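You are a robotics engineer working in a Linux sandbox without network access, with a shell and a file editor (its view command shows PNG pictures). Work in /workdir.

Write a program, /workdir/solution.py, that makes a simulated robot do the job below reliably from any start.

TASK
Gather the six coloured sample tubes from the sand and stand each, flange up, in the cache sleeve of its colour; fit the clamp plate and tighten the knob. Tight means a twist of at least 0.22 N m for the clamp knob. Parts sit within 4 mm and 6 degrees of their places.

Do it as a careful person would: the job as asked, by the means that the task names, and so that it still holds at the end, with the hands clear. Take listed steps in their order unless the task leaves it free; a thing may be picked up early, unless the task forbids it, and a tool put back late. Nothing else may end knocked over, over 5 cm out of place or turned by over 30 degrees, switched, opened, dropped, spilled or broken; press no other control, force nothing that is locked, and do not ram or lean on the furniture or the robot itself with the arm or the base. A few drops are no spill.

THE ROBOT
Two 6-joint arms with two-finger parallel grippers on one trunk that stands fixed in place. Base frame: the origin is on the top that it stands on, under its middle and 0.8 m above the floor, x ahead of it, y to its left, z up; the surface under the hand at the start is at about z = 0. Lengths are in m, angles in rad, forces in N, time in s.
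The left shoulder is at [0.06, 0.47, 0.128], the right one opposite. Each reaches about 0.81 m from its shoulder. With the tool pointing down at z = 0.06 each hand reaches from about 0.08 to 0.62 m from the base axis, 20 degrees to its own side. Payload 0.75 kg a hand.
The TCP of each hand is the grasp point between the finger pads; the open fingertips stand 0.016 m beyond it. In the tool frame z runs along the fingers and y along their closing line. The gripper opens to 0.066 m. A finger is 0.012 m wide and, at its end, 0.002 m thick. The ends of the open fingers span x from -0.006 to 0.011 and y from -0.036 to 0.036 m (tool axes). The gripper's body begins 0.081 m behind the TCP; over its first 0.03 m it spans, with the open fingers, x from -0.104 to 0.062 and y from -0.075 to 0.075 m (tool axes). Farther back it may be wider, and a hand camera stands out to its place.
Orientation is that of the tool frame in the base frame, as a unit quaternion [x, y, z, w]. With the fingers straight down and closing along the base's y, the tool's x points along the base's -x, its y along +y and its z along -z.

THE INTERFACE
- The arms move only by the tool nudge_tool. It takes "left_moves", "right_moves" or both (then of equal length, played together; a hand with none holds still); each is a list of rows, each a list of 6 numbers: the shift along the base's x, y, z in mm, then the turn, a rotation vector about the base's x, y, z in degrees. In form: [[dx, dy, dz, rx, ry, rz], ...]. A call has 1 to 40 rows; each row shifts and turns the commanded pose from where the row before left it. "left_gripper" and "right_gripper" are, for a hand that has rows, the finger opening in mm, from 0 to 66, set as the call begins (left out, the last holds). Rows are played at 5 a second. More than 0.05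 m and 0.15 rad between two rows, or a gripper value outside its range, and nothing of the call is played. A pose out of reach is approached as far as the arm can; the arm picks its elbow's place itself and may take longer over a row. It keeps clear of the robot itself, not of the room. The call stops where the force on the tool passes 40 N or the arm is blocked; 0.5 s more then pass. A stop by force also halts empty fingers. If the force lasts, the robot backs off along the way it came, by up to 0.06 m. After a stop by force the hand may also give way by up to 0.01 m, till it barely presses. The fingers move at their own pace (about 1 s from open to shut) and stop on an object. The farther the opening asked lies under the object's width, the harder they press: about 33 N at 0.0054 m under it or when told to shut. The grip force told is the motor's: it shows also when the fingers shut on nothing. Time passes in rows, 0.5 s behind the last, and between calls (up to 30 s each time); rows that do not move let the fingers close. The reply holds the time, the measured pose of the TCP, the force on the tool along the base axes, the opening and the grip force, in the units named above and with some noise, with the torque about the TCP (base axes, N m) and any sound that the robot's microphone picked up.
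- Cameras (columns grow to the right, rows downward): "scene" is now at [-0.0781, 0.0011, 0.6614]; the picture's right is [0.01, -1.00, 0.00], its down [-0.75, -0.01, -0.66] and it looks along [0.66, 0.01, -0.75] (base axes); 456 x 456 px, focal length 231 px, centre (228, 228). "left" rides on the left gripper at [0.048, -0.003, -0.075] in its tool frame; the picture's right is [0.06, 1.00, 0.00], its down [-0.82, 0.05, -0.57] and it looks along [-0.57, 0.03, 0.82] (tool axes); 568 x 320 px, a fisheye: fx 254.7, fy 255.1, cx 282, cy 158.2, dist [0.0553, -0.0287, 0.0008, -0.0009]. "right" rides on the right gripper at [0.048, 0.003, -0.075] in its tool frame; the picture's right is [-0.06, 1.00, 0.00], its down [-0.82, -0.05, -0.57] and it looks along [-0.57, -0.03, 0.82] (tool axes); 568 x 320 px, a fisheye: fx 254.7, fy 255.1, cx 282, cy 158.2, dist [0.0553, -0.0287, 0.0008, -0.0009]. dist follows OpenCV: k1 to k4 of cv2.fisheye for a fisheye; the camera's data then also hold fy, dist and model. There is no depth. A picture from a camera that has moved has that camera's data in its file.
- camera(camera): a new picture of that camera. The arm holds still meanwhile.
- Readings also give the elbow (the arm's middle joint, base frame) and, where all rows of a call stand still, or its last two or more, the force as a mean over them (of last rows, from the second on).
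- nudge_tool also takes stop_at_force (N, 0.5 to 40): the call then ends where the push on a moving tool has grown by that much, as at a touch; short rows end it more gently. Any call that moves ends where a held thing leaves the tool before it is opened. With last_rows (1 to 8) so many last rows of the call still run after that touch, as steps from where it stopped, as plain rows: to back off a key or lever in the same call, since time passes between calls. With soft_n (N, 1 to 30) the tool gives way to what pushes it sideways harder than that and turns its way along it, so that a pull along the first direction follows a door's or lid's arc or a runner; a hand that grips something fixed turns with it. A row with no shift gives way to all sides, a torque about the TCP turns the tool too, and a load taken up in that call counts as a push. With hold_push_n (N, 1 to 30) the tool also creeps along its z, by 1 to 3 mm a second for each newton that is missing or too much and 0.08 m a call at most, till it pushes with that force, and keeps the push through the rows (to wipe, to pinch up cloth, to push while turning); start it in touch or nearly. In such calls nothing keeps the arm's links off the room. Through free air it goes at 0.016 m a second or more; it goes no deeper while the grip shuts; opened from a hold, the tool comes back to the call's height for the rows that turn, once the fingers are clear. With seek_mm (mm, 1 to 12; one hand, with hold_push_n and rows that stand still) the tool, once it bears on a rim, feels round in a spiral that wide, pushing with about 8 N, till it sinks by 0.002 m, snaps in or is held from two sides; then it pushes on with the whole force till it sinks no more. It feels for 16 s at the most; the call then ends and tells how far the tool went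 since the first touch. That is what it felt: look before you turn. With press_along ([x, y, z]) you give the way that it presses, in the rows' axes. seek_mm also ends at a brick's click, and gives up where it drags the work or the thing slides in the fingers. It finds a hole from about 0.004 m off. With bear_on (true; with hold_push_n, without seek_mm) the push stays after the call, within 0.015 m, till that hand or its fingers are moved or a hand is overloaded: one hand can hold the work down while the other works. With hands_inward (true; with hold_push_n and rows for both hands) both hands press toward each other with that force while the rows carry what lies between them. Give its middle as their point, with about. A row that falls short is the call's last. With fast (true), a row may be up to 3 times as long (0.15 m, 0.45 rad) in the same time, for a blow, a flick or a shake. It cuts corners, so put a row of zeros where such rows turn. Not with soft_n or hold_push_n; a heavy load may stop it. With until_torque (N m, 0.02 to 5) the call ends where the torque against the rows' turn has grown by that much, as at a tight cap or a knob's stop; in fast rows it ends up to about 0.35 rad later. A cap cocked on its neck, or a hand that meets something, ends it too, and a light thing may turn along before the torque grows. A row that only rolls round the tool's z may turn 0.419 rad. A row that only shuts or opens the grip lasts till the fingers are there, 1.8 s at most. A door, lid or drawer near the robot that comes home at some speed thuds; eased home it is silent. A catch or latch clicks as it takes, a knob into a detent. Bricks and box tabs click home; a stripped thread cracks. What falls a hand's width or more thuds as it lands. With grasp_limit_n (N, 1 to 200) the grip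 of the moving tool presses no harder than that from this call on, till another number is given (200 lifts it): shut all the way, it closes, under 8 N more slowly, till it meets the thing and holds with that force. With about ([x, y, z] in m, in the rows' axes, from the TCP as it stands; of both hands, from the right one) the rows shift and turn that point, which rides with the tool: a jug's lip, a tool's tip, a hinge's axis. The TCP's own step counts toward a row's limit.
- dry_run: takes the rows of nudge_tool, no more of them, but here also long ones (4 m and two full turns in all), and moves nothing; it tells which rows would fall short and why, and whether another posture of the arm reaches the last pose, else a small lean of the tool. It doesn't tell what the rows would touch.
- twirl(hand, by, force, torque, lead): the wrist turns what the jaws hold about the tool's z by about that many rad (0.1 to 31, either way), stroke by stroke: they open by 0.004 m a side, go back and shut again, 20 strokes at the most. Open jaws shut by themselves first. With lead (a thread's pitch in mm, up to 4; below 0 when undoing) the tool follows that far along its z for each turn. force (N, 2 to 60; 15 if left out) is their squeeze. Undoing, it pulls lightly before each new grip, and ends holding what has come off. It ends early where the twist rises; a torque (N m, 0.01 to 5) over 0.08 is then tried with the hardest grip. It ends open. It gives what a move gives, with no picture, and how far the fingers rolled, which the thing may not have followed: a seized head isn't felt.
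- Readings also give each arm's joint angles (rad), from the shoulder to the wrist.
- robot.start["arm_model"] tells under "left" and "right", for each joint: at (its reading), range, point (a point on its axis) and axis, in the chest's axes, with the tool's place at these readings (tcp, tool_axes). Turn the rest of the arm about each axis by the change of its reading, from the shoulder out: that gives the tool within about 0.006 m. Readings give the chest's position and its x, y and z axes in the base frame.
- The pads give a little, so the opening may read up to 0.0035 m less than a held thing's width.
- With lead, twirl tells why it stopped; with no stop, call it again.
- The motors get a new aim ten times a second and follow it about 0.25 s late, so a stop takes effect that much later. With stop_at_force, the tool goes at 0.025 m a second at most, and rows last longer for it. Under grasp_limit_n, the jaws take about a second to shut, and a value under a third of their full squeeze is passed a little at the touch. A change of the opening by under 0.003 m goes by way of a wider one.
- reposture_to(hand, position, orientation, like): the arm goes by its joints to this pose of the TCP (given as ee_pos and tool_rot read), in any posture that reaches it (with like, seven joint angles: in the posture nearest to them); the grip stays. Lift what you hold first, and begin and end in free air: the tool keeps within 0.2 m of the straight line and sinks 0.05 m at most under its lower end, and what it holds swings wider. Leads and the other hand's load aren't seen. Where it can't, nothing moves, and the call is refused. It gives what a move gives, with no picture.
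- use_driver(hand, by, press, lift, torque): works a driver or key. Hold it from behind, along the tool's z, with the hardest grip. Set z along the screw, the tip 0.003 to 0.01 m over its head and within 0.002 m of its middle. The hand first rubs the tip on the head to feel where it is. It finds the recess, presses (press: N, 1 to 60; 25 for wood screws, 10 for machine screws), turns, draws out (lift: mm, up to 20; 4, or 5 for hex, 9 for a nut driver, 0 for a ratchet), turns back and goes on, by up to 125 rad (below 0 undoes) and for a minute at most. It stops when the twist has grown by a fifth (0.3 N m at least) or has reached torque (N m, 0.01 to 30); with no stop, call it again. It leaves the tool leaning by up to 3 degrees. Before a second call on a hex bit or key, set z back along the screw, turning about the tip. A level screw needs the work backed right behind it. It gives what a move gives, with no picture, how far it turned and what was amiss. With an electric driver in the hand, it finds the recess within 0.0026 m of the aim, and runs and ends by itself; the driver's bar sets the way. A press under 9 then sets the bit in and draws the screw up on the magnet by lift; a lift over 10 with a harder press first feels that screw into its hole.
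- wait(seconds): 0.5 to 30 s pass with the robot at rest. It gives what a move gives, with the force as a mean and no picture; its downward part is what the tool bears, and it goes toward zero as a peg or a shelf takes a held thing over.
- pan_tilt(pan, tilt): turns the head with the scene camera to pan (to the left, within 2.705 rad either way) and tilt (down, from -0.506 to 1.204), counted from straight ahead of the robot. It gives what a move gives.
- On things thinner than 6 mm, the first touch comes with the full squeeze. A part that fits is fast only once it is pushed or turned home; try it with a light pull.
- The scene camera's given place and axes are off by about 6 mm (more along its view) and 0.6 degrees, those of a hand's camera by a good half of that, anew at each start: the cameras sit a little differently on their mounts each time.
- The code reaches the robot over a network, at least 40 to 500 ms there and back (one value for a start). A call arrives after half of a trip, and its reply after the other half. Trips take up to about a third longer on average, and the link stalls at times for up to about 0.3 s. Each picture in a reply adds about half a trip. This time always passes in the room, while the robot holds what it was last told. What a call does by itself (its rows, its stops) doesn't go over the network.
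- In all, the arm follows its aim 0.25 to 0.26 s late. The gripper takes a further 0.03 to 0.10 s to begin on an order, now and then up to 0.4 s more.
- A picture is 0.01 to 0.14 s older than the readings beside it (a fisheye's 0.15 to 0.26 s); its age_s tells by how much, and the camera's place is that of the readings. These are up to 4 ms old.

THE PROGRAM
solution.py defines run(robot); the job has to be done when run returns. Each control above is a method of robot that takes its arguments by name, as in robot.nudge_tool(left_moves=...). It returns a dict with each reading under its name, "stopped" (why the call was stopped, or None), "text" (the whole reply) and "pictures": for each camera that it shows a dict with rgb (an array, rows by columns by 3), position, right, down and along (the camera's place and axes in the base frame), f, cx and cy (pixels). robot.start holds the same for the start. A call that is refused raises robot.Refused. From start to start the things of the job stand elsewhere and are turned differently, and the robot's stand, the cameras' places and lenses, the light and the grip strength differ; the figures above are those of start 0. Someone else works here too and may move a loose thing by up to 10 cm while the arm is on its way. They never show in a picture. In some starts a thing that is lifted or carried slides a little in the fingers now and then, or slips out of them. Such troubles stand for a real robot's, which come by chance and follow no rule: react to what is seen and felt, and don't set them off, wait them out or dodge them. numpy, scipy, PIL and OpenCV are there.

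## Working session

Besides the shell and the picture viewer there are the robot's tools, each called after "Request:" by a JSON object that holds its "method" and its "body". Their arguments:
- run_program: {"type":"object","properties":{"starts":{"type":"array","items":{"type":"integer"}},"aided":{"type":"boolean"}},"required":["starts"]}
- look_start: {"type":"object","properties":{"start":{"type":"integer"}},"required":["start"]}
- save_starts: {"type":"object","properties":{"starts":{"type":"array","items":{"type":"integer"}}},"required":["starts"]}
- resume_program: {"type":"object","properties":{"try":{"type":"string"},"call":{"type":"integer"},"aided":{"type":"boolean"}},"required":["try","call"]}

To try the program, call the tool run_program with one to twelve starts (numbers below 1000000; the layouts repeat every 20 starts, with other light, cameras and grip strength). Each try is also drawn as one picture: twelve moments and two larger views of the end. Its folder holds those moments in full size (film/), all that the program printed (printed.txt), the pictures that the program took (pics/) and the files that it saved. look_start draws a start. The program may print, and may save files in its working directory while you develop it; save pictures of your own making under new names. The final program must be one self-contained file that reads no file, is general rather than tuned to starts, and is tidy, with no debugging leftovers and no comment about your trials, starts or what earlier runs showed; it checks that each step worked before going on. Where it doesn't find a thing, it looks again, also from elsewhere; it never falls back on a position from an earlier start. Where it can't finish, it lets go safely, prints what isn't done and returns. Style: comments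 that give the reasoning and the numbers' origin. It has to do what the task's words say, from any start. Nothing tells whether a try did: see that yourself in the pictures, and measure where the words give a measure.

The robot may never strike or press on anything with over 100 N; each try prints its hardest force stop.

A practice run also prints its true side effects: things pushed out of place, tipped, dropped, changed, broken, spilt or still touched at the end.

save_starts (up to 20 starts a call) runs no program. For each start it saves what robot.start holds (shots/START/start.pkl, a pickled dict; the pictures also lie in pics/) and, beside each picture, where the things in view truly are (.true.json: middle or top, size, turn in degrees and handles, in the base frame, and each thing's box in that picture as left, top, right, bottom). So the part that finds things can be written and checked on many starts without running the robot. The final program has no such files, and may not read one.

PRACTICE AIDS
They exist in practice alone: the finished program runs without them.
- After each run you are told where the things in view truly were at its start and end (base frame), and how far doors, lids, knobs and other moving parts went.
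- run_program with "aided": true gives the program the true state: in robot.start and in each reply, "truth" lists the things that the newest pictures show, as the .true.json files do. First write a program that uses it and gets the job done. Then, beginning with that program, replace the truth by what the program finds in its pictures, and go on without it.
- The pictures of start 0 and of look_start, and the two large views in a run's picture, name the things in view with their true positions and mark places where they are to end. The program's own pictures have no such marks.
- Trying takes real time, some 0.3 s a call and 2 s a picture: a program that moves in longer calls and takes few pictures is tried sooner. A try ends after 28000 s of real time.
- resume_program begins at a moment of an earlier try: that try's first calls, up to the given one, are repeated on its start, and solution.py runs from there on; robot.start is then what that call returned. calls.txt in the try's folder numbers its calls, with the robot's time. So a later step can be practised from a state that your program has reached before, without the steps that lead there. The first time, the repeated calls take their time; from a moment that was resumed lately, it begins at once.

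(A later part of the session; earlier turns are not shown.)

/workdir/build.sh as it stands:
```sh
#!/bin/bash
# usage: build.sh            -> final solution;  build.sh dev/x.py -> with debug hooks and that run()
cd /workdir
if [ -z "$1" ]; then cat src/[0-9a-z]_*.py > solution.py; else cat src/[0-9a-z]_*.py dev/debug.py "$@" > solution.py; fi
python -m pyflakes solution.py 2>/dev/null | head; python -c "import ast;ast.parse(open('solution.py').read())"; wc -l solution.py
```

```bash
cd /workdir; cat src/j_clamp.py src/k_job.py; cat dev/debug.py
```

```text
# ---------------------------------------------------------------- the plate and the knob

# The hand presses down while it turns the knob, or the light cache would slide round on the sand at 0.3 N m.
PRESS = 10 * MM
# The joints' friction puts 0.07 N m of noise on each reading of the twist. Five readings over STRAINED among the
# last ten come only once the knob has been wound 30 degrees onto its seat, at 0.012 N m a degree, which is past
# the 0.22 N m asked for and where weak jaws begin to slip. Strong jaws stop sooner, at two readings over AMPLE.
STRAINED, AMPLE = 0.17, 0.4


class Clamp(Tubes):
    def __init__(self, robot):
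        super().__init__(robot)
        self.twist = None  # what the knob was tightened with, once it is tight

    def sight_post(self, arm):
        """With the plate on: measure the post and the knob, held over the stud or sitting on it, in one picture."""
        picture, held = self.picture(arm), arm.load == "knob"
        camera, plate = picture.camera, self.things["plate"]
        knob = arm.tool @ arm.grip if held else self.things["knob"]

        def place(x):
            post = shift(*x[:3])
            return camera @ pose(turn(x[3:6])), [(KNOB, (knob if held else post @ knob) @ small(x[6:])),
                                                 (PLATE, post @ plate), (CACHE, post @ self.cache)]

        aside = 4 * MM if held else 0.5 * MM
        fit = Fit(picture, place, np.r_[4 * MM, 4 * MM, 1 * MM, [0.3 * DEG] * 3, aside, aside, 4 * MM, 2 * DEG, 2 * DEG, 1e-5],
                  3, (14, 8, 4, 3))
        if min(fit.share[:2]) < FAIR:
            return False
        self.move_cache(shift(*fit.x[:2]) @ self.cache)
        knob = shift(z=-fit.x[2]) @ fit.bodies[0][1]
        if held:
            arm.grip = in_jaws(inverse(arm.tool) @ knob)
        else:
            self.things["knob"] = self.seat("knob", (inverse(self.cache) @ knob)[2, 3])
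        return True

    def fit(self, arm):
        """Lower the hole of the plate or knob in the jaws onto the stud, whose round tip finds it from 1 mm off.

        Sliding about on the tip would drag the light cache along, so after a miss the hand lifts and
        dips again, at spots that fill a growing circle evenly, as a sunflower's seeds do.
        """
        name, yaw = arm.load, self.best_yaw(arm)
        rest = PLACES[name][2] + THREAD * (name == "knob")

        def tool(z, aside=(0, 0, 0)):
            return shift(*aside) @ self.seat(name, z, yaw) @ inverse(arm.grip)

        self.travel(arm, solve(arm.hand, tool(HOVER[name]), 0.1))
        self.watch(arm, arm)
        for k in range(30):
            aside = 0.8 * MM * math.sqrt(max(k - 2, 0)) * heading(k * 137.5 * DEG)
            arm.glide(tool(STUD_TOP + 5 * MM, aside), 0.3)
            self.check_load(arm)
            if name == "knob":
                self.sight_post(arm)
            hole = apply(arm.grip, [(0, 0, 0), (0.01, 0, 0), (0, 0.01, 0)])
            arm.settle(tool(STUD_TOP + 5 * MM, aside), 0.8 * MM, hole, 3)
            arm.glide(tool(STUD_TOP - 10 * MM, aside), 0.15, free=False)
            # The hand also sinks where the thing gives way in the jaws, so that is measured anew.
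            self.watch(arm, arm)
            if self.in_line(arm)[1] < STUD_TOP - 4 * MM:
                arm.glide(tool(rest - 2 * MM), 0.2, free=False)
                self.watch(arm, arm)
                if self.in_line(arm)[1] < rest + 5 * MM:
                    return self.leave(arm, self.seat(name, rest), arm)
        raise Trouble(f"the {name} does not go onto the stud")

    def sweep(self):
        """Arm, hold and the azimuths, clockwise and 5 degrees apart, of the widest stroke round the knob."""
        options, balls = [], self.obstacles()
        for arm, (_, hold) in itertools.product(self.arms, ROUND_HOLDS):
            options += [(arm, hold, list(yaws)) for fine, yaws in itertools.groupby(
                np.arange(180, -180, -5) * DEG, lambda yaw: self.place_merit(arm, "knob", yaw, hold, balls) > 0.7) if fine]
        if not options:
            raise Trouble("no hand can turn the knob")
        return max(options, key=lambda o: len(o[2]))

    def about_knob(self, yaw):
        return self.things["knob"] @ spin(yaw)

    def knob_gap(self, arm):
        """Look at the knob on the stud: how far it still is over the plate."""
        if not (self.sight_post(arm) or self.sight_post(arm)):
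            self.lose("knob", self.things["knob"])
            raise Trouble("the knob is not seen on the stud")
        return (inverse(self.seat("knob")) @ self.things["knob"])[2, 3]

    def stroke(self, arm, hold, yaws, twists, close):
        """Turn the knob through yaws and come back open, adding readings to twists; returns the twist once it is tight.

        While it is not close to its seat and turns freely, seven steps are made at once.
        """
        arm.settle(self.about_knob(yaws[0]) @ hold, 2 * MM, tries=2)
        arm.jaws(0)
        if not self.holds(arm, "knob"):
            raise Trouble("the jaws missed the knob")
        out, back = ([solve(arm.hand, self.about_knob(yaw) @ h, 0.15) for yaw in yaws]
                     for h in (inverse(self.about_knob(yaws[0])) @ arm.tool, hold))
        k, twist, stopped = 0, None, arm.follow(out[:1], 0.25, free=False, press=PRESS)
        while k < len(yaws) - 1 and not (twist or stopped):
            wary = close or max(twists[-2:]) - np.median(twists) > STRAINED
            steps = out[k + 1:][:1 if wary else 7]
            stopped = arm.follow(steps, 0.25 if wary else 0.7, free=False, press=PRESS)
            k += len(steps)
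            twists.append(arm.reading("torque")[2])
            strain = np.sort(twists[-10:]) - np.median(twists)
            if strain[-5] > STRAINED or strain[-2] > AMPLE:
                twist = strain[-3:].mean()
        arm.follow([out[k]], 0.25, free=False)
        arm.jaws(WIDTHS["knob"] + 18 * MM)
        arm.sync()
        arm.follow(back[k::-1])
        return twist

    def tighten(self):
        """Screw the knob down stroke by stroke: 7 mm at 1.25 mm a turn take some 25 of them."""
        arm, hold, yaws = self.sweep()
        self.travel(arm, solve(arm.hand, shift(z=0.035) @ self.about_knob(yaws[0]) @ hold, 0.1), OPEN)
        twists, twist = [0.0] * 10, None
        try:
            arm.glide(self.about_knob(yaws[0]) @ hold, 0.3)
            for _ in range(50):
                over = self.knob_gap(arm)
                if twist:
                    break
                # The picture tells the height to 0.4 mm, and a stroke takes it down by as much.
                twist = self.stroke(arm, hold, yaws, twists, over < 0.8 * MM)
        finally:
            arm.jaws(OPEN)
            arm.glide(shift(z=0.035) @ arm.tool, 0.3, free=False)
        if not twist or over > 1.5 * MM:
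            raise Trouble("the knob does not get down onto the plate")
        self.twist = twist


# ---------------------------------------------------------------- the whole job

# The order to look for things in: a colour that may be mistaken comes after those that it is mistaken for.
SEARCH = ["plate", "yellow", "red", "green", "blue", "purple", "orange", "knob"]
PATIENCE = 20  # steps that may go wrong before the job is given up


class Job(Clamp):
    def survey(self):
        """Calibrate the arms, find all things and plan; after a trouble it goes on where it stopped."""
        if len(self.sightings) < 12:
            self.sightings = []
            self.calibrate()
        overview = self.overview()
        for name in SEARCH:
            if name not in self.things:
                self.locate(name, overview)
        self.beds = [self.things[colour] for colour in COLOURS]
        self.list_ways()

    def count_loads(self):
        """A thing that has left the fingers is lost under where they were."""
        for arm in self.arms:
            if arm.load and not self.holds(arm, arm.load):
                name, middle = arm.load, apply(arm.tool @ arm.grip, SHAPES[arm.load].middle)
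                self.lose(name, self.seat(name) if self.in_line(arm)[0] < 0.02 else resting(name, *middle[:2])[0])
                arm.load = None

    def put_down(self, arm):
        self.lift_clear(arm)
        self.watch(arm, arm)
        self.lay(arm, self.lay_spot(arm.load, [(1, arm, inverse(arm.grip))])[0])

    def take_stock(self):
        """Get the hands empty and know again where everything is."""
        self.count_loads()
        for arm in self.arms:
            if arm.load:
                self.lift_clear(arm)
        if self.follow_cache() > 10 * MM:
            self.list_ways()
        for arm in self.arms:
            if arm.load:
                self.put_down(arm)

    def step(self):
        """Do the next thing that is to be done."""
        missing = [name for name in SEARCH if name not in self.things]
        if missing:
            self.locate(missing[0])
        elif not self.done >= set(COLOURS):
            arm = self.fetch(self.next_tube())
            if arm:
                self.stand(arm)
        elif "plate" not in self.done or "knob" not in self.done:
            if "plate" not in self.done:
                self.take_stock()  # the plate hides the stud, so the cache's place has to be known beforehand
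            arm = self.fetch("knob" if "plate" in self.done else "plate")
            if arm:
                self.fit(arm)
        else:
            self.tighten()

    def work(self):
        troubles, unsure = 0, False
        for _ in range(100):
            if self.twist or troubles > PATIENCE:
                break
            try:
                if not self.ways:
                    self.survey()
                elif unsure:
                    self.take_stock()
                else:
                    self.step()
                unsure = False
            except Trouble as trouble:
                print(f"Looking again, since {trouble}.")
                troubles, unsure = troubles + 1, True

    def let_go(self, arm):
        """Lay the load down, or at least let it down onto what is under it before the jaws open."""
        try:
            self.put_down(arm)
        except Trouble:
            if arm.load:
                T, balls = arm.tool @ arm.grip, self.obstacles()
                while lowest(arm.load, T) > 4 * MM and gap(moved(T, BALLS[arm.load]), balls) > 4 * MM:
                    T = shift(z=-3 * MM) @ T
                arm.glide(T @ inverse(arm.grip), 0.3, free=False)
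                self.release(arm, T)

    def finish(self):
        """Leave the hands empty and clear, and say how the job stands."""
        self.count_loads()
        for arm in sorted(self.arms, key=lambda arm: not arm.load):
            try:
                if arm.load:
                    self.let_go(arm)
                self.park(arm)
            except Trouble as trouble:
                print(f"At the end, {trouble}.")
        left = [f"the {name}{' tube' * (name in COLOURS)} is not in its place" for name in SHAPES if name not in self.done]
        if not self.twist:
            print("Not done:", "; ".join(left + ["the knob is not tight"]) + ".")
        else:
            print(f"Done: the tubes stand in their sleeves, the plate is on, the knob took about {self.twist:.2f} N m.")


def run(robot):
    job = Job(robot)
    try:
        job.work()
    finally:
        job.finish()


# ======== DEV ONLY
import pickle, time as _time, os
np.set_printoptions(precision=4, suppress=True, linewidth=200)
LOG = []; EVENTS = []; NCALL = [0]; JOB = [None]
def P(*a):
    j = JOB[0]
    with open('dbg.txt', 'a') as f: print(f"[{NCALL[0]} {j.link.reply['clock'] if j else 0:.0f}s cpu{_time.process_time():.0f}]", *a, file=f)
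def mm(v): return np.round(np.asarray(v) * 1000, 1)
TRUTH = {}
_call = Link.call
def call(self, name, **k):
    NCALL[0] += 1
    r = _call(self, name, **k)
    for t in r.get('truth') or []: TRUTH[t['name']] = t
    LOG.append((name, k, {a: b for a, b in r.items() if a != 'pictures'}))
    if r.get('stopped'): P('STOPPED', name, r['stopped'], r['text'][:300])
    if 'sound' in r.get('text', '').lower() or 'short' in r.get('text', '').lower(): P('TEXT', [l for l in r['text'].split('\n') if 'sound' in l.lower() or 'short' in l.lower()])
    if name == 'camera': LASTPIC[0] = (NCALL[0], r['pictures'][k['camera']])
    return r
LASTPIC = [None]
Link.call = call
_follow = Arm.follow
def follow(self, path, *a, **k):
    q0 = self.q
    r = _follow(self, path, *a, **k)
    T = tool_at(self.hand, path[-1])
    P(' follow', self.hand, 'to', mm(T[:3, 3]).round(), 'd', ((path[-1] - q0) * 1000).round().astype(int), 'e', ((self.q - path[-1]) * 1000).round().astype(int), 'mm', mm(self.tool[:3, 3] - T[:3, 3]), 'w', mm(self.width), 'F', self.reading('ft_force'), 'M', self.reading('torque'), 'sag', (self.sag*1000).round().astype(int))
    return r
Arm.follow = follow
def state(job):
    return dict(cache=job.cache, things=dict(job.things), head=job.head, extra={k: v for k, v in job.__dict__.items() if k in ('done', 'beds', 'lost', 'eyes', 'turns', 'twist')},
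                sightings=[(job.arms.index(s[0]),) + tuple(s[1:]) for s in job.sightings],
                arms=[{k: v for k, v in a.__dict__.items() if k not in ('link', 'lens')} for a in job.arms])
def restore(job, s):
    job.cache, job.things, job.head = s['cache'], dict(s['things']), s['head']; job.__dict__.update(s['extra'])
    if job.beds and len(job.beds[0]) == 3: job.beds = [lying(*b) for b in job.beds]
    job.sightings = [(job.arms[x[0]],) + tuple(x[1:]) for x in s['sightings']]
    for a, d in zip(job.arms, s['arms']): a.__dict__.update(d)
def checkpoint(job, tag=''):
    pickle.dump(state(job), open(f'state_{NCALL[0]}.pkl', 'wb')); P('checkpoint', NCALL[0], tag)
def _wrap_pic(fn):
    def w(self, *a):
        p = fn(self, *a); n, data = LASTPIC[0]
        pickle.dump(dict(data=data, camera=p.camera, state=state(self), reply={k: v for k, v in self.link.reply.items() if k != 'pictures'}, truth=dict(TRUTH), arm=a[0].hand if a else None), open(f'pic_{n}.pkl', 'wb'))
        p.n = n
        return p
    return w
Sight.picture = _wrap_pic(Sight.picture); Sight.overview = _wrap_pic(Sight.overview)
def truth_err(name, T):
    t = TRUTH.get(name + ' sample tube') or TRUTH.get('clamp ' + name)
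    if not t: return ''
    return f"truth off {mm(apply(T, (t['size'][2] / 2) * UP) - t['centre'])} tilt {t['tilt']} yaw {t['yaw']}"
_sc = Sight.sight_cache
def sight_cache(self, arm, picture, **k):
    r = _sc(self, arm, picture, **k)
    P('sight_cache', arm.hand, r, 'zero', np.degrees(arm.zero).round(2), 'mount', mm((inverse(arm.told_mount) @ arm.mount)[:3, 3]), 'cache', mm(self.cache[:3, 3]), np.degrees(rotvec(self.cache[:3, :3])).round(2))
    if r:
        a, ang, seen, w = self.sightings[-1]; off = inverse(self.cache @ seen) @ arm.tool @ arm.mount
        P('   resid', mm(off[:3, 3]), np.degrees(rotvec(off[:3, :3])).round(2), 'whit', (w @ np.r_[off[:3, 3], rotvec(off[:3, :3])]).round(1))
    return r
Sight.sight_cache = sight_cache
_fit = Fit.__init__
FITS = []
def fit_init(self, *a, **k):
    _fit(self, *a, **k); FITS.append((np.round(self.share, 2).tolist(), np.round(self.found).tolist()))
Fit.__init__ = fit_init
_cf = Sight.find
def find(self, picture, name, *a):
    FITS.clear(); share, T = _cf(self, picture, name, *a)
    P('find', picture.n, name, round(share, 2), 'at', mm(apply(T, SHAPES[name].middle)).round(), 'lean', round(lean(T) / DEG), truth_err(name, T), len(FITS), [(f[0][0], int(f[1][0])) for f in sorted(FITS, reverse=True)[:4]])
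    return share, T
Sight.find = find
_fc = Sight.follow_cache
def follow_cache(self):
    FITS.clear(); r = _fc(self); P('follow_cache', mm(r), FITS); return r
Sight.follow_cache = follow_cache
def save_log(): pickle.dump(LOG, open('log.pkl', 'wb'))
import glob as _glob, traceback
def resumed(robot, cls, run, n, start):
    class R:
        def __getattr__(s, k): return getattr(robot, k)
    r = R(); r.start = pickle.load(open(f'/workdir/shots/{start}/start.pkl', 'rb'))
    j = JOB[0] = cls(r); d = _glob.glob(f'/workdir/runs/{run}*')[0]
    if os.path.exists(f'{d}/state_{n}.pkl'): restore(j, pickle.load(open(f'{d}/state_{n}.pkl', 'rb')))
    else: restore(j, pickle.load(open(f'{d}/pic_{n}.pkl', 'rb'))['state'])
    NCALL[0] = n
    j.link.reply = robot.start
    if 'left_joint angles' not in robot.start: j.link.reply = pickle.load(open(f'{d}/pic_{n}.pkl', 'rb'))['reply']
    return j
_watch = Hands.watch
def watch(self, arm, *a, **k):
    FITS.clear(); g0 = arm.grip; T0 = arm.tool @ g0
    try: return _watch(self, arm, *a, **k)
    finally:
        if arm.load:
            d = arm.grip @ inverse(g0); T = arm.tool @ arm.grip
            P('watch', a[0].hand, arm.load, FITS, 'grip change', mm(d[:3, 3]), np.degrees(rotvec(d[:3, :3])).round(1), 'origin in cache', mm((inverse(self.cache) @ T)[:3, 3]), 'lean', round(lean(T) / DEG, 1), truth_err(arm.load, T))
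Hands.watch = watch
def _trace(cls, name):
    fn = getattr(cls, name)
    def w(self, *a, **k):
        P('>>', name, [getattr(x, 'hand', x) for x in a if isinstance(x, (str, Arm, float, int))])
        return fn(self, *a, **k)
    setattr(cls, name, w)
for _n in ('take', 'release', 'station', 'lay'): _trace(Hands, _n)
_trace(Tubes, 'stand'); _trace(Planner, 'fetch'); _trace(Sight, 'locate')
_jaws = Arm.jaws
def jaws(self, o):
    _jaws(self, o); P(' jaws', self.hand, mm(o), '->', mm(self.width), self.reading('grip_force'))
Arm.jaws = jaws

_leave = Tubes.leave
def leave(self, arm, T, w):
    FITS.clear(); name = arm.load
    try: return _leave(self, arm, T, w)
    finally: P('leave', name, name in self.done, FITS, truth_err(name, T))
Tubes.leave = leave
def _cp(name):
    fn = getattr(Job, name)
    def w(self):
        checkpoint(self, f'{name} done {len(self.done)}'); return fn(self)
    setattr(Job, name, w)
_cp('step'); _cp('take_stock'); _cp('finish')
_Tinit = Trouble.__init__
def _ti(self, *a): _Tinit(self, *a); P('TROUBLE', *a)
Trouble.__init__ = _ti
def tr(name='knob'):
    t = TRUTH.get('clamp ' + name)
    return f"{name} {mm(t['centre'])} tilt {t['tilt']} yaw {t['yaw']}" if t else ''
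_sp = Clamp.sight_post
def sight_post(self, arm):
    FITS.clear(); r = _sp(self, arm)
    K = arm.tool @ arm.grip if arm.load else self.things['knob']
    P('sight_post', r, FITS, 'cache', mm(self.cache[:2, 3]), 'knob', mm((inverse(self.cache) @ K)[:3, 3]), tr(), tr('plate')); return r
Clamp.sight_post = sight_post
_h = Tubes.in_line
def in_line(self, arm):
    r = _h(self, arm); P('in_line', arm.load, mm(r), tr(arm.load)); return r
Tubes.in_line = in_line
for _n in ('fit', 'tighten'): _trace(Clamp, _n)
_st = Clamp.stroke
def stroke(self, arm, hold, yaws, twists, close):
    n = len(twists)
    try: return _st(self, arm, hold, yaws, twists, close)
    finally: P('stroke', arm.hand, round(yaws[0] / DEG), round(yaws[-1] / DEG), close, 'median', np.median(twists).round(2), (np.array(twists[n:]) * 100).round().astype(int).tolist(), tr()); checkpoint(self, 'stroke')
Clamp.stroke = stroke
_run = run
def run(robot):
    global Job
    class J(Job):
        def __init__(s, r): super().__init__(r); JOB[0] = s
    Job0, Job = Job, J
    try: _run(robot)
    finally: save_log(); Job = Job0
```

```bash
cd /workdir; echo "" > dev/x0.py; ./build.sh dev/x0.py; cat dev/s.sh
```

```text
2099 solution.py
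sed 's/grip change/gc/; s/origin in cache/o/; s/truth off/t/; s/ cpu[0-9]*//; s/  */ /g; s/ d \[[^]]*\] e \[[^]]*\]//; s/ sag .*//' /workdir/runs/$1*/dbg.txt | cut -c1-${2:-200}
```

Request:
{"method": "run_program", "body": {"starts": [6,4,10], "aided": true}}

```text
start 6: the program ran to its end; ended at 1666 s after 565 calls; force stops 0; side effects: none; picture: runs/022_start6/film.png
truly, at the start (base frame, m): red sample tube middle [0.262, -0.039, 0.016], turned 0.0 degrees; yellow sample tube middle [0.464, -0.33, 0.016], turned 72.0 degrees; green sample tube middle [0.28, 0.184, 0.016], turned -168.0 degrees; blue sample tube middle [0.419, -0.215, 0.016], turned 84.0 degrees; orange sample tube middle [0.369, -0.079, 0.016], turned 36.0 degrees; purple sample tube middle [0.456, 0.32, 0.016], turned -66.0 degrees; clamp plate middle [0.459, 0.182, 0.054], turned -90.0 degrees; clamp knob middle [0.377, 0.102, 0.042], turned -90.0 degrees; crust crumb middle [0.307, -0.035, 0.004], turned -38.0 degrees; sample cache middle [0.45, 0.071, 0.134], turned -90.0 degrees; crust crumb middle [0.304, -0.079, 0.004], turned 0.0 degrees; crust crumb middle [0.309, 0.232, 0.004], turned 4.0 degrees; crust crumb middle [0.251, 0.197, 0.004], turned -1.0 degrees; crust crumb middle [0.338, 0.157, 0.004], turned -90.0 degrees; crust crumb middle [0.316, 0.143, 0.004], turned -83.0 degrees; crust crumb middle [0.353, 0.21, 0.004], turned -29.0 degrees
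truly, at the end (base frame, m): red sample tube middle [0.4, 0.016, 0.127], turned 110.0 degrees; yellow sample tube middle [0.49, -0.037, 0.128], turned -167.0 degrees; green sample tube middle [0.52, 0.014, 0.127], turned 1.0 degrees; orange sample tube middle [0.429, -0.036, 0.127], turned 164.0 degrees; purple sample tube middle [0.429, 0.067, 0.127], turned -12.0 degrees; clamp plate middle [0.46, 0.016, 0.235], turned -106.0 degrees; clamp knob middle [0.46, 0.015, 0.257], turned -175.0 degrees; tube cap middle [0.284, -0.548, 0.195], turned -80.0 degrees; near front castor brake middle [0.346, 0.486, 0.115], turned to -0.0 degrees (shut 0.0, open 22.0); tube cap middle [0.284, -0.614, 0.195], turned -105.0 degrees; pebble middle [0.267, 0.393, 0.004], turned -64.0 degrees; near front castor fork middle [0.399, 0.525, 0.117], turned to 0.0 degrees (shut 0.0, open 360.0); pebble middle [0.289, 0.407, 0.008], turned -62.0 degrees; sample tube middle [0.284, -0.548, 0.103], turned -80.0 degrees; pebble middle [0.27, 0.427, 0.006], turned -56.0 degrees; speckled stone middle [0.329, 0.431, 0.017], turned -60.0 degrees
truly, parts that move: near front castor brake turns from 0 (shut) to 22 (open) degrees: -0 at the start, -0 to -0 on the way, -0 at the end; near front castor fork turns from 0 (shut) to 360 (open) degrees: 0 at the start, 0 to 0 on the way, 0 at the end
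Looking again, since the yellow is not seen in its place.
Done: the tubes stand in their sleeves, the plate is on, the knob took about 0.38 N m.

start 4: the program ran to its end; ended at 1401 s after 484 calls; force stops 0; side effects: none; picture: runs/022_start4/film.png
truly, at the start (base frame, m): red sample tube middle [0.212, -0.089, 0.016], turned 0.0 degrees; yellow sample tube middle [0.414, -0.38, 0.016], turned 72.0 degrees; green sample tube middle [0.23, 0.134, 0.016], turned -168.0 degrees; blue sample tube middle [0.369, -0.265, 0.016], turned 84.0 degrees; orange sample tube middle [0.319, -0.129, 0.016], turned 36.0 degrees; purple sample tube middle [0.406, 0.27, 0.016], turned -66.0 degrees; clamp plate middle [0.409, 0.132, 0.054], turned -90.0 degrees; clamp knob middle [0.327, 0.052, 0.042], turned -90.0 degrees; crust crumb middle [0.327, -0.21, 0.003], turned 70.0 degrees; crust crumb middle [0.284, -0.202, 0.004], turned 28.0 degrees; crust crumb middle [0.254, -0.129, 0.004], turned 0.0 degrees; sample cache middle [0.4, 0.021, 0.134], turned -90.0 degrees; crust crumb middle [0.257, -0.085, 0.004], turned -38.0 degrees; flat pebble middle [0.429, -0.16, 0.008], turned -107.0 degrees; crust crumb middle [0.264, -0.238, 0.003], turned 82.0 degrees; crust crumb middle [0.219, -0.213, 0.004], turned -37.0 degrees
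truly, at the end (base frame, m): red sample tube middle [0.35, -0.034, 0.127], turned 63.0 degrees; yellow sample tube middle [0.44, -0.086, 0.127], turned -164.0 degrees; green sample tube middle [0.469, -0.035, 0.127], turned 1.0 degrees; blue sample tube middle [0.439, 0.018, 0.127], turned -25.0 degrees; orange sample tube middle [0.379, -0.087, 0.128], turned 175.0 degrees; purple sample tube middle [0.38, 0.017, 0.127], turned -24.0 degrees; clamp plate middle [0.409, -0.035, 0.235], turned -115.0 degrees; clamp knob middle [0.409, -0.035, 0.257], turned -141.0 degrees; near front castor brake middle [0.296, 0.436, 0.115], turned to -0.0 degrees (shut 0.0, open 22.0); near front castor fork middle [0.349, 0.475, 0.117], turned to 0.0 degrees (shut 0.0, open 360.0); near front castor wheel middle [0.324, 0.456, 0.06], turned to -0.0 degrees (shut 0.0, open 360.0); tube cap middle [0.234, -0.598, 0.195], turned -80.0 degrees; speckled stone middle [0.279, 0.381, 0.017], turned -60.0 degrees; crust crumb middle [0.254, -0.253, 0.003], turned 88.0 degrees; pebble middle [0.344, 0.372, 0.007], turned -56.0 degrees; crust crumb middle [0.264, -0.238, 0.003], turned 82.0 degrees
truly, parts that move: near front castor brake turns from 0 (shut) to 22 (open) degrees: -0 at the start, -0 to -0 on the way, -0 at the end; near front castor fork turns from 0 (shut) to 360 (open) degrees: 0 at the start, 0 to 0 on the way, 0 at the end; near front castor wheel turns from 0 (shut) to 360 (open) degrees: -0 at the start, -0 to -0 on the way, -0 at the end
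Done: the tubes stand in their sleeves, the plate is on, the knob took about 0.42 N m.

start 10: the program ran to its end; ended at 1630 s after 537 calls; force stops 0; side effects: none; picture: runs/022_start10/film.png
truly, at the start (base frame, m): red sample tube middle [0.262, -0.089, 0.016], turned 0.0 degrees; yellow sample tube middle [0.464, -0.38, 0.016], turned 72.0 degrees; green sample tube middle [0.28, 0.134, 0.016], turned -168.0 degrees; blue sample tube middle [0.419, -0.265, 0.016], turned 84.0 degrees; orange sample tube middle [0.369, -0.129, 0.016], turned 36.0 degrees; purple sample tube middle [0.456, 0.27, 0.016], turned -66.0 degrees; clamp plate middle [0.459, 0.132, 0.054], turned -90.0 degrees; clamp knob middle [0.377, 0.052, 0.042], turned -90.0 degrees; crust crumb middle [0.309, 0.182, 0.004], turned 4.0 degrees; crust crumb middle [0.353, 0.16, 0.004], turned -29.0 degrees; crust crumb middle [0.338, 0.107, 0.004], turned -90.0 degrees; crust crumb middle [0.322, 0.22, 0.003], turned 74.0 degrees; crust crumb middle [0.316, 0.093, 0.004], turned -83.0 degrees; crust crumb middle [0.251, 0.147, 0.004], turned -1.0 degrees; crust crumb middle [0.255, 0.102, 0.003], turned -69.0 degrees; crust crumb middle [0.316, 0.262, 0.004], turned -1.0 degrees
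truly, at the end (base frame, m): red sample tube middle [0.399, -0.034, 0.127], turned 77.0 degrees; yellow sample tube middle [0.488, -0.088, 0.127], turned 180.0 degrees; green sample tube middle [0.519, -0.037, 0.127], turned 14.0 degrees; blue sample tube middle [0.49, 0.015, 0.127], turned -17.0 degrees; orange sample tube middle [0.428, -0.087, 0.128], turned 163.0 degrees; purple sample tube middle [0.429, 0.016, 0.127], turned -15.0 degrees; clamp plate middle [0.459, -0.036, 0.235], turned -151.0 degrees; clamp knob middle [0.459, -0.036, 0.257], turned -178.0 degrees; near front castor brake middle [0.346, 0.436, 0.115], turned to -0.0 degrees (shut 0.0, open 22.0); near front castor fork middle [0.399, 0.475, 0.117], turned to 0.0 degrees (shut 0.0, open 360.0); tube cap middle [0.284, -0.598, 0.195], turned -80.0 degrees; near front castor wheel middle [0.374, 0.456, 0.06], turned to -0.0 degrees (shut 0.0, open 360.0); pebble middle [0.267, 0.343, 0.004], turned -64.0 degrees; pebble middle [0.289, 0.357, 0.008], turned -62.0 degrees; speckled stone middle [0.329, 0.381, 0.017], turned -60.0 degrees; pebble middle [0.27, 0.377, 0.006], turned -56.0 degrees
truly, parts that move: near front castor brake turns from 0 (shut) to 22 (open) degrees: -0 at the start, -0 to -0 on the way, -0 at the end; near front castor fork turns from 0 (shut) to 360 (open) degrees: 0 at the start, 0 to 0 on the way, 0 at the end; near front castor wheel turns from 0 (shut) to 360 (open) degrees: -0 at the start, -0 to -0 on the way, -0 at the end
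Looking again, since the knob is not where it was.
Looking again, since the knob is not where it was.
Done: the tubes stand in their sleeves, the plate is on, the knob took about 0.30 N m.
```

View /workdir/runs/022_start10/film.png

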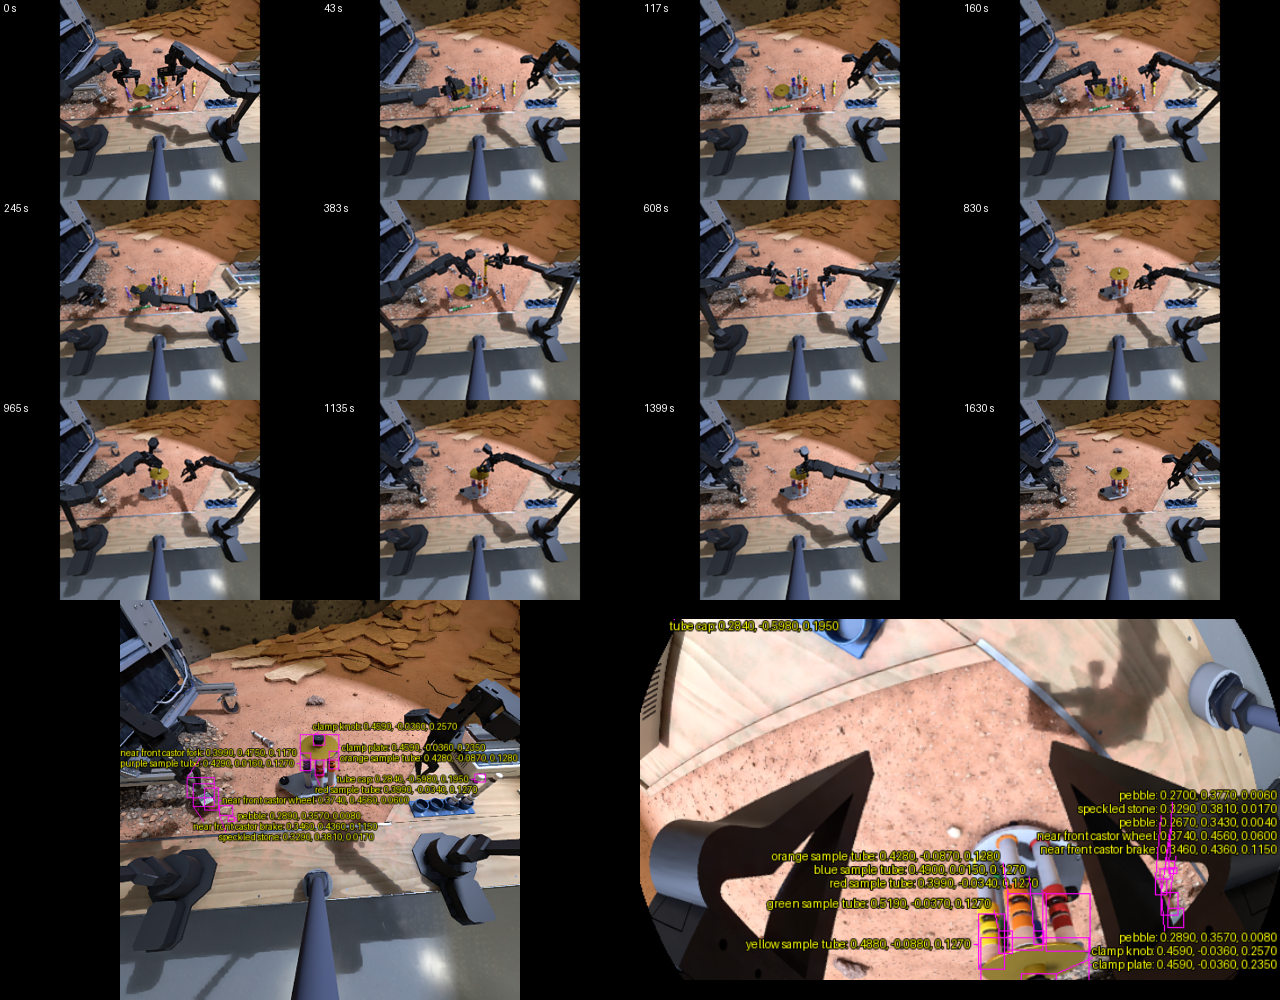

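```bash
cd /workdir; for s in 6 4 10; do echo == $s; grep -E "TROUBLE|leave|follow_cache|STOPPED|TEXT" runs/022_start$s/dbg.txt | cut -c1-220; done
```

```text
== 6
[72 298s cpu128] leave green True [([0.64, 0.74], [89.0, 297.0])] truth off [-1.9  3.1 -0.4] tilt 180 yaw 2.0
[98 377s cpu144] leave purple True [([0.72, 0.68], [120.0, 281.0])] truth off [-1.3  1.3 -0.3] tilt 180 yaw -11.0
[123 443s cpu156] leave red True [([0.77, 0.71], [97.0, 217.0])] truth off [-1.9  1.1 -0.4] tilt 180 yaw 110.0
[143 507s cpu168] leave orange True [([0.64, 0.76], [57.0, 252.0])] truth off [-1.5  1.4 -0.5] tilt 180 yaw 165.0
[166 574s cpu185] TROUBLE the yellow is not seen in its place
[166 574s cpu185] leave yellow False [([0.41, 0.67], [19.0, 153.0])] truth off [-2.5  1.9 -0.5] tilt 180 yaw -166.0
[171 594s cpu189] follow_cache 0.0 [([0.57], [44.0]), ([0.59], [45.0]), ([0.72], [281.0])]
[225 786s cpu254] leave blue True [([0.6, 0.66], [35.0, 187.0])] truth off [-2.3  2.8 -0.3] tilt 180 yaw -17.0
[230 804s cpu258] follow_cache 0.0 [([0.58], [44.0]), ([0.59], [45.0]), ([0.67], [242.0])]
[259 877s cpu270] leave plate True [([0.79, 0.52], [42.0, 7.0])] truth off [-2.9  1.4  0.1] tilt 0 yaw -105.0
[283 937s cpu285] leave knob True [([0.83, 0.0], [108.0, 0.0])] truth off [-2.2  1.9 -0.9] tilt 0 yaw -113.0
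== 4
[70 267s cpu123] leave red True [([0.64, 0.67], [55.0, 314.0])] truth off [-5.3 -0.5  0.1] tilt 180 yaw 63.0
[93 341s cpu139] leave orange True [([0.57, 0.71], [34.0, 279.0])] truth off [-5.3  0.5  0.1] tilt 180 yaw 176.0
[117 401s cpu150] leave green True [([0.69, 0.75], [59.0, 207.0])] truth off [-4.3  0.5  0.3] tilt 180 yaw 2.0
[135 461s cpu169] leave yellow True [([0.52, 0.71], [43.0, 243.0])] truth off [-6.3  0.5  0.2] tilt 180 yaw -164.0
[157 534s cpu191] leave purple True [([0.6, 0.69], [57.0, 193.0])] truth off [-6.4  0.4  0.2] tilt 180 yaw -24.0
[196 668s cpu235] leave blue True [([0.58, 0.68], [26.0, 159.0])] truth off [-4.4  0.4  0.3] tilt 180 yaw -25.0
[201 685s cpu239] follow_cache 0.0 [([0.59], [36.0]), ([0.58], [37.0]), ([0.71], [234.0])]
[222 731s cpu248] leave plate True [([0.77, 0.5], [44.0, 7.0])] truth off [-4.6  1.4  0.7] tilt 0 yaw -115.0
[245 787s cpu266] leave knob True [([0.59, 0.0], [82.0, 0.0])] truth off [-5.6 -1.1 -0.3] tilt 0 yaw -91.0
== 10
[77 330s cpu160] leave red True [([0.68, 0.72], [79.0, 315.0])] truth off [-1.5  0.8 -0.1] tilt 180 yaw 78.0
[100 397s cpu174] leave yellow True [([0.52, 0.67], [31.0, 205.0])] truth off [-1.3  2.2  0. ] tilt 180 yaw -180.0
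[122 463s cpu187] leave orange True [([0.57, 0.75], [51.0, 299.0])] truth off [-0.3  1.  -0.1] tilt 180 yaw 164.0
[146 530s cpu199] leave green True [([0.64, 0.72], [29.0, 163.0])] truth off [-1.5  3.3  0.1] tilt 180 yaw 14.0
[170 597s cpu212] leave purple True [([0.73, 0.72], [83.0, 217.0])] truth off [-0.7  2.9 -0. ] tilt 180 yaw -14.0
[213 731s cpu250] leave blue True [([0.63, 0.66], [30.0, 158.0])] truth off [-1.7  3.1  0.1] tilt 180 yaw -16.0
[218 749s cpu254] follow_cache 0.0 [([0.5], [34.0]), ([0.5], [34.0]), ([0.72], [254.0])]
[241 802s cpu264] leave plate True [([0.79, 0.54], [62.0, 12.0])] truth off [-1.7  3.   0.5] tilt 0 yaw -150.0
[243 812s cpu277] TROUBLE the knob is not where it was
[249 839s cpu281] follow_cache 0.0 [([0.44], [28.0]), ([0.44], [29.0]), ([0.65], [253.0])]
[256 886s cpu326] TROUBLE the knob is not where it was
[261 914s cpu330] follow_cache 0.0 [([0.43], [28.0]), ([0.42], [26.0]), ([0.67], [281.0])]
[285 982s cpu357] leave knob True [([0.82, 0.0], [114.0, 0.0])] truth off [-0.1  1.  -0.5] tilt 0 yaw -130.0
```

```bash
cd /workdir; for s in 6 4 10; do echo == $s; grep -E "\] stroke" runs/022_start$s/dbg.txt | sed 's/ cpu[0-9]*//; s/, /,/g' | cut -c1-220 | (head -4; echo ..; tail -5); done
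```

```text
== 6
[295 972s] stroke left 0 -95 False median 0.0 [9,12,9] knob [459.  15. 264.] tilt 0 yaw 154.0
[306 999s] stroke left 0 -95 False median 0.0 [2,-13,11] knob [459.  15. 264.] tilt 0 yaw 59.0
[315 1022s] stroke left 0 -95 False median 0.0 [-4,-5,14] knob [459.  15. 264.] tilt 0 yaw -38.0
[325 1048s] stroke left 0 -95 False median 0.0 [7,-1,7] knob [459.  15. 263.] tilt 0 yaw -137.0
..
== 4
[259 829s] stroke right 115 -15 False median 0.0 [13,11,12,-1] knob [409. -35. 264.] tilt 0 yaw 141.0
[271 860s] stroke right 115 -15 False median 0.0 [11,3,5,1] knob [409. -35. 264.] tilt 0 yaw 8.0
[283 889s] stroke right 115 -15 False median 0.0 [11,-9,5,17] knob [409. -35. 263.] tilt 0 yaw -122.0
[294 918s] stroke right 115 -15 False median 0.0 [13,-11,-13,5] knob [409. -35. 263.] tilt 0 yaw 109.0
..
== 10
[299 1024s] stroke right 100 -5 False median 0.0 [3,1,16] knob [459. -35. 264.] tilt 0 yaw 127.0
[309 1050s] stroke right 100 -5 False median 0.0 [8,-16,11] knob [459. -35. 264.] tilt 0 yaw 21.0
[320 1077s] stroke right 100 -5 False median 0.0 [-2,3,9] knob [459. -35. 263.] tilt 0 yaw -82.0
[330 1102s] stroke right 100 -5 False median 0.0 [7,16,4] knob [459. -35. 263.] tilt 0 yaw 172.0
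..
```

```bash
cd /workdir; for s in 6 4 10; do echo == $s; grep -E "\] stroke" runs/022_start$s/dbg.txt | sed 's/ cpu[0-9]*//; s/, /,/g' | cut -c1-220 | tail -6; grep sight_post runs/022_start$s/dbg.txt | sed 's/.*knob \(\[[^]]*\]\) knob.*/\1/' | awk '{printf "%s ", $NF}'; echo; done
```

```text
== 6
[466 1410s] stroke left 0 -95 False median 0.03 [-11,4,12] knob [459.  15. 258.] tilt 0 yaw -111.0
[475 1433s] stroke left 0 -95 False median 0.02 [2,0,0] knob [459.  15. 258.] tilt 0 yaw 157.0
[485 1459s] stroke left 0 -95 False median 0.02 [14,-17,5] knob [459.  15. 258.] tilt 0 yaw 64.0
[511 1526s] stroke left 0 -95 True median 0.02 [14,13,3,4,15,-1,6,3,-12,1,-9,-5,-7,5,6,7,-6,-2,-7] knob [459.  15. 257.] tilt 0 yaw -26.0
[538 1595s] stroke left 0 -95 True median 0.02 [13,1,10,4,2,14,-11,-4,-4,-10,3,-2,-3,-15,7,0,-6,-9,8] knob [459.  15. 257.] tilt 0 yaw -113.0
[560 1652s] stroke left 0 -95 True median 0.03 [-11,10,12,6,7,8,-15,42,-2,-6,0,18,28,37,33,43] knob [460.  15. 257.] tilt 0 yaw -175.0
267.2] 252.2] 252.3] 251.9] 251.5] 251.3] 250.8] 250.6] 250.2] 250.] 249.8] 249.3] 249.] 248.6] 248.3] 248.] 247.6] 247.5] 247.1] 246.8] 246.4] 246.1] 245.7] 245.5] 245.1] 245.1] 
== 4
[389 1166s] stroke right 115 -15 False median 0.05 [16,-10,11,5] knob [409. -35. 259.] tilt 0 yaw 13.0
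[399 1192s] stroke right 115 -15 False median 0.05 [20,7,-21,4] knob [409. -35. 258.] tilt 0 yaw -119.0
[409 1219s] stroke right 115 -15 False median 0.05 [5,12,9,1] knob [409. -35. 258.] tilt 0 yaw 112.0
[441 1300s] stroke right 115 -15 True median 0.06 [13,8,19,16,13,5,9,-6,18,6,1,-1,-8,-6,0,10,-3,8,10,8,10,-1,11,3,9,8] knob [409. -35. 257.] tilt 0 yaw -23.0
[473 1380s] stroke right 115 -15 True median 0.08 [7,17,9,17,10,18,16,21,13,15,-8,12,13,-12,-26,22,-26,16,20,10,18,8,26,44,59,37] knob [409. -35. 257.] tilt 0 yaw -140.0
[480 1391s] stroke right 115 -15 True median 0.08 [48] knob [409. -35. 257.] tilt 0 yaw -141.0
268.5] 252.7] 252.1] 251.7] 251.2] 250.8] 250.2] 249.8] 249.4] 248.9] 248.4] 248.] 247.6] 247.1] 246.7] 246.2] 245.7] 245.3] 245.] 245.] 
== 10
[449 1411s] stroke right 100 -5 False median 0.03 [0,0,5] knob [459. -36. 258.] tilt 0 yaw -106.0
[458 1434s] stroke right 100 -5 False median 0.03 [-2,11,-10] knob [459. -36. 258.] tilt 0 yaw 150.0
[467 1457s] stroke right 100 -5 False median 0.03 [-2,0,9] knob [459. -36. 258.] tilt 0 yaw 45.0
[494 1525s] stroke right 100 -5 True median 0.01 [10,1,-17,0,-3,6,-8,-13,11,8,-9,-4,5,4,5,10,-5,-9,-3,0,0] knob [459. -36. 257.] tilt 0 yaw -53.0
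[521 1594s] stroke right 100 -5 True median 0.03 [11,7,9,-4,3,-11,-4,11,8,-11,-5,-8,0,3,13,5,15,14,7,20,22] knob [459. -36. 257.] tilt 0 yaw -158.0
[533 1620s] stroke right 100 -5 True median 0.03 [10,29,27,18,39,30] knob [459. -36. 257.] tilt 0 yaw -178.0
269.9] 252.7] 252.4] 251.9] 251.4] 251.1] 250.7] 250.5] 250.] 249.6] 249.3] 248.9] 248.5] 248.2] 247.8] 247.4] 247.2] 246.9] 246.5] 246.] 245.8] 245.3] 245.] 245.] 
```

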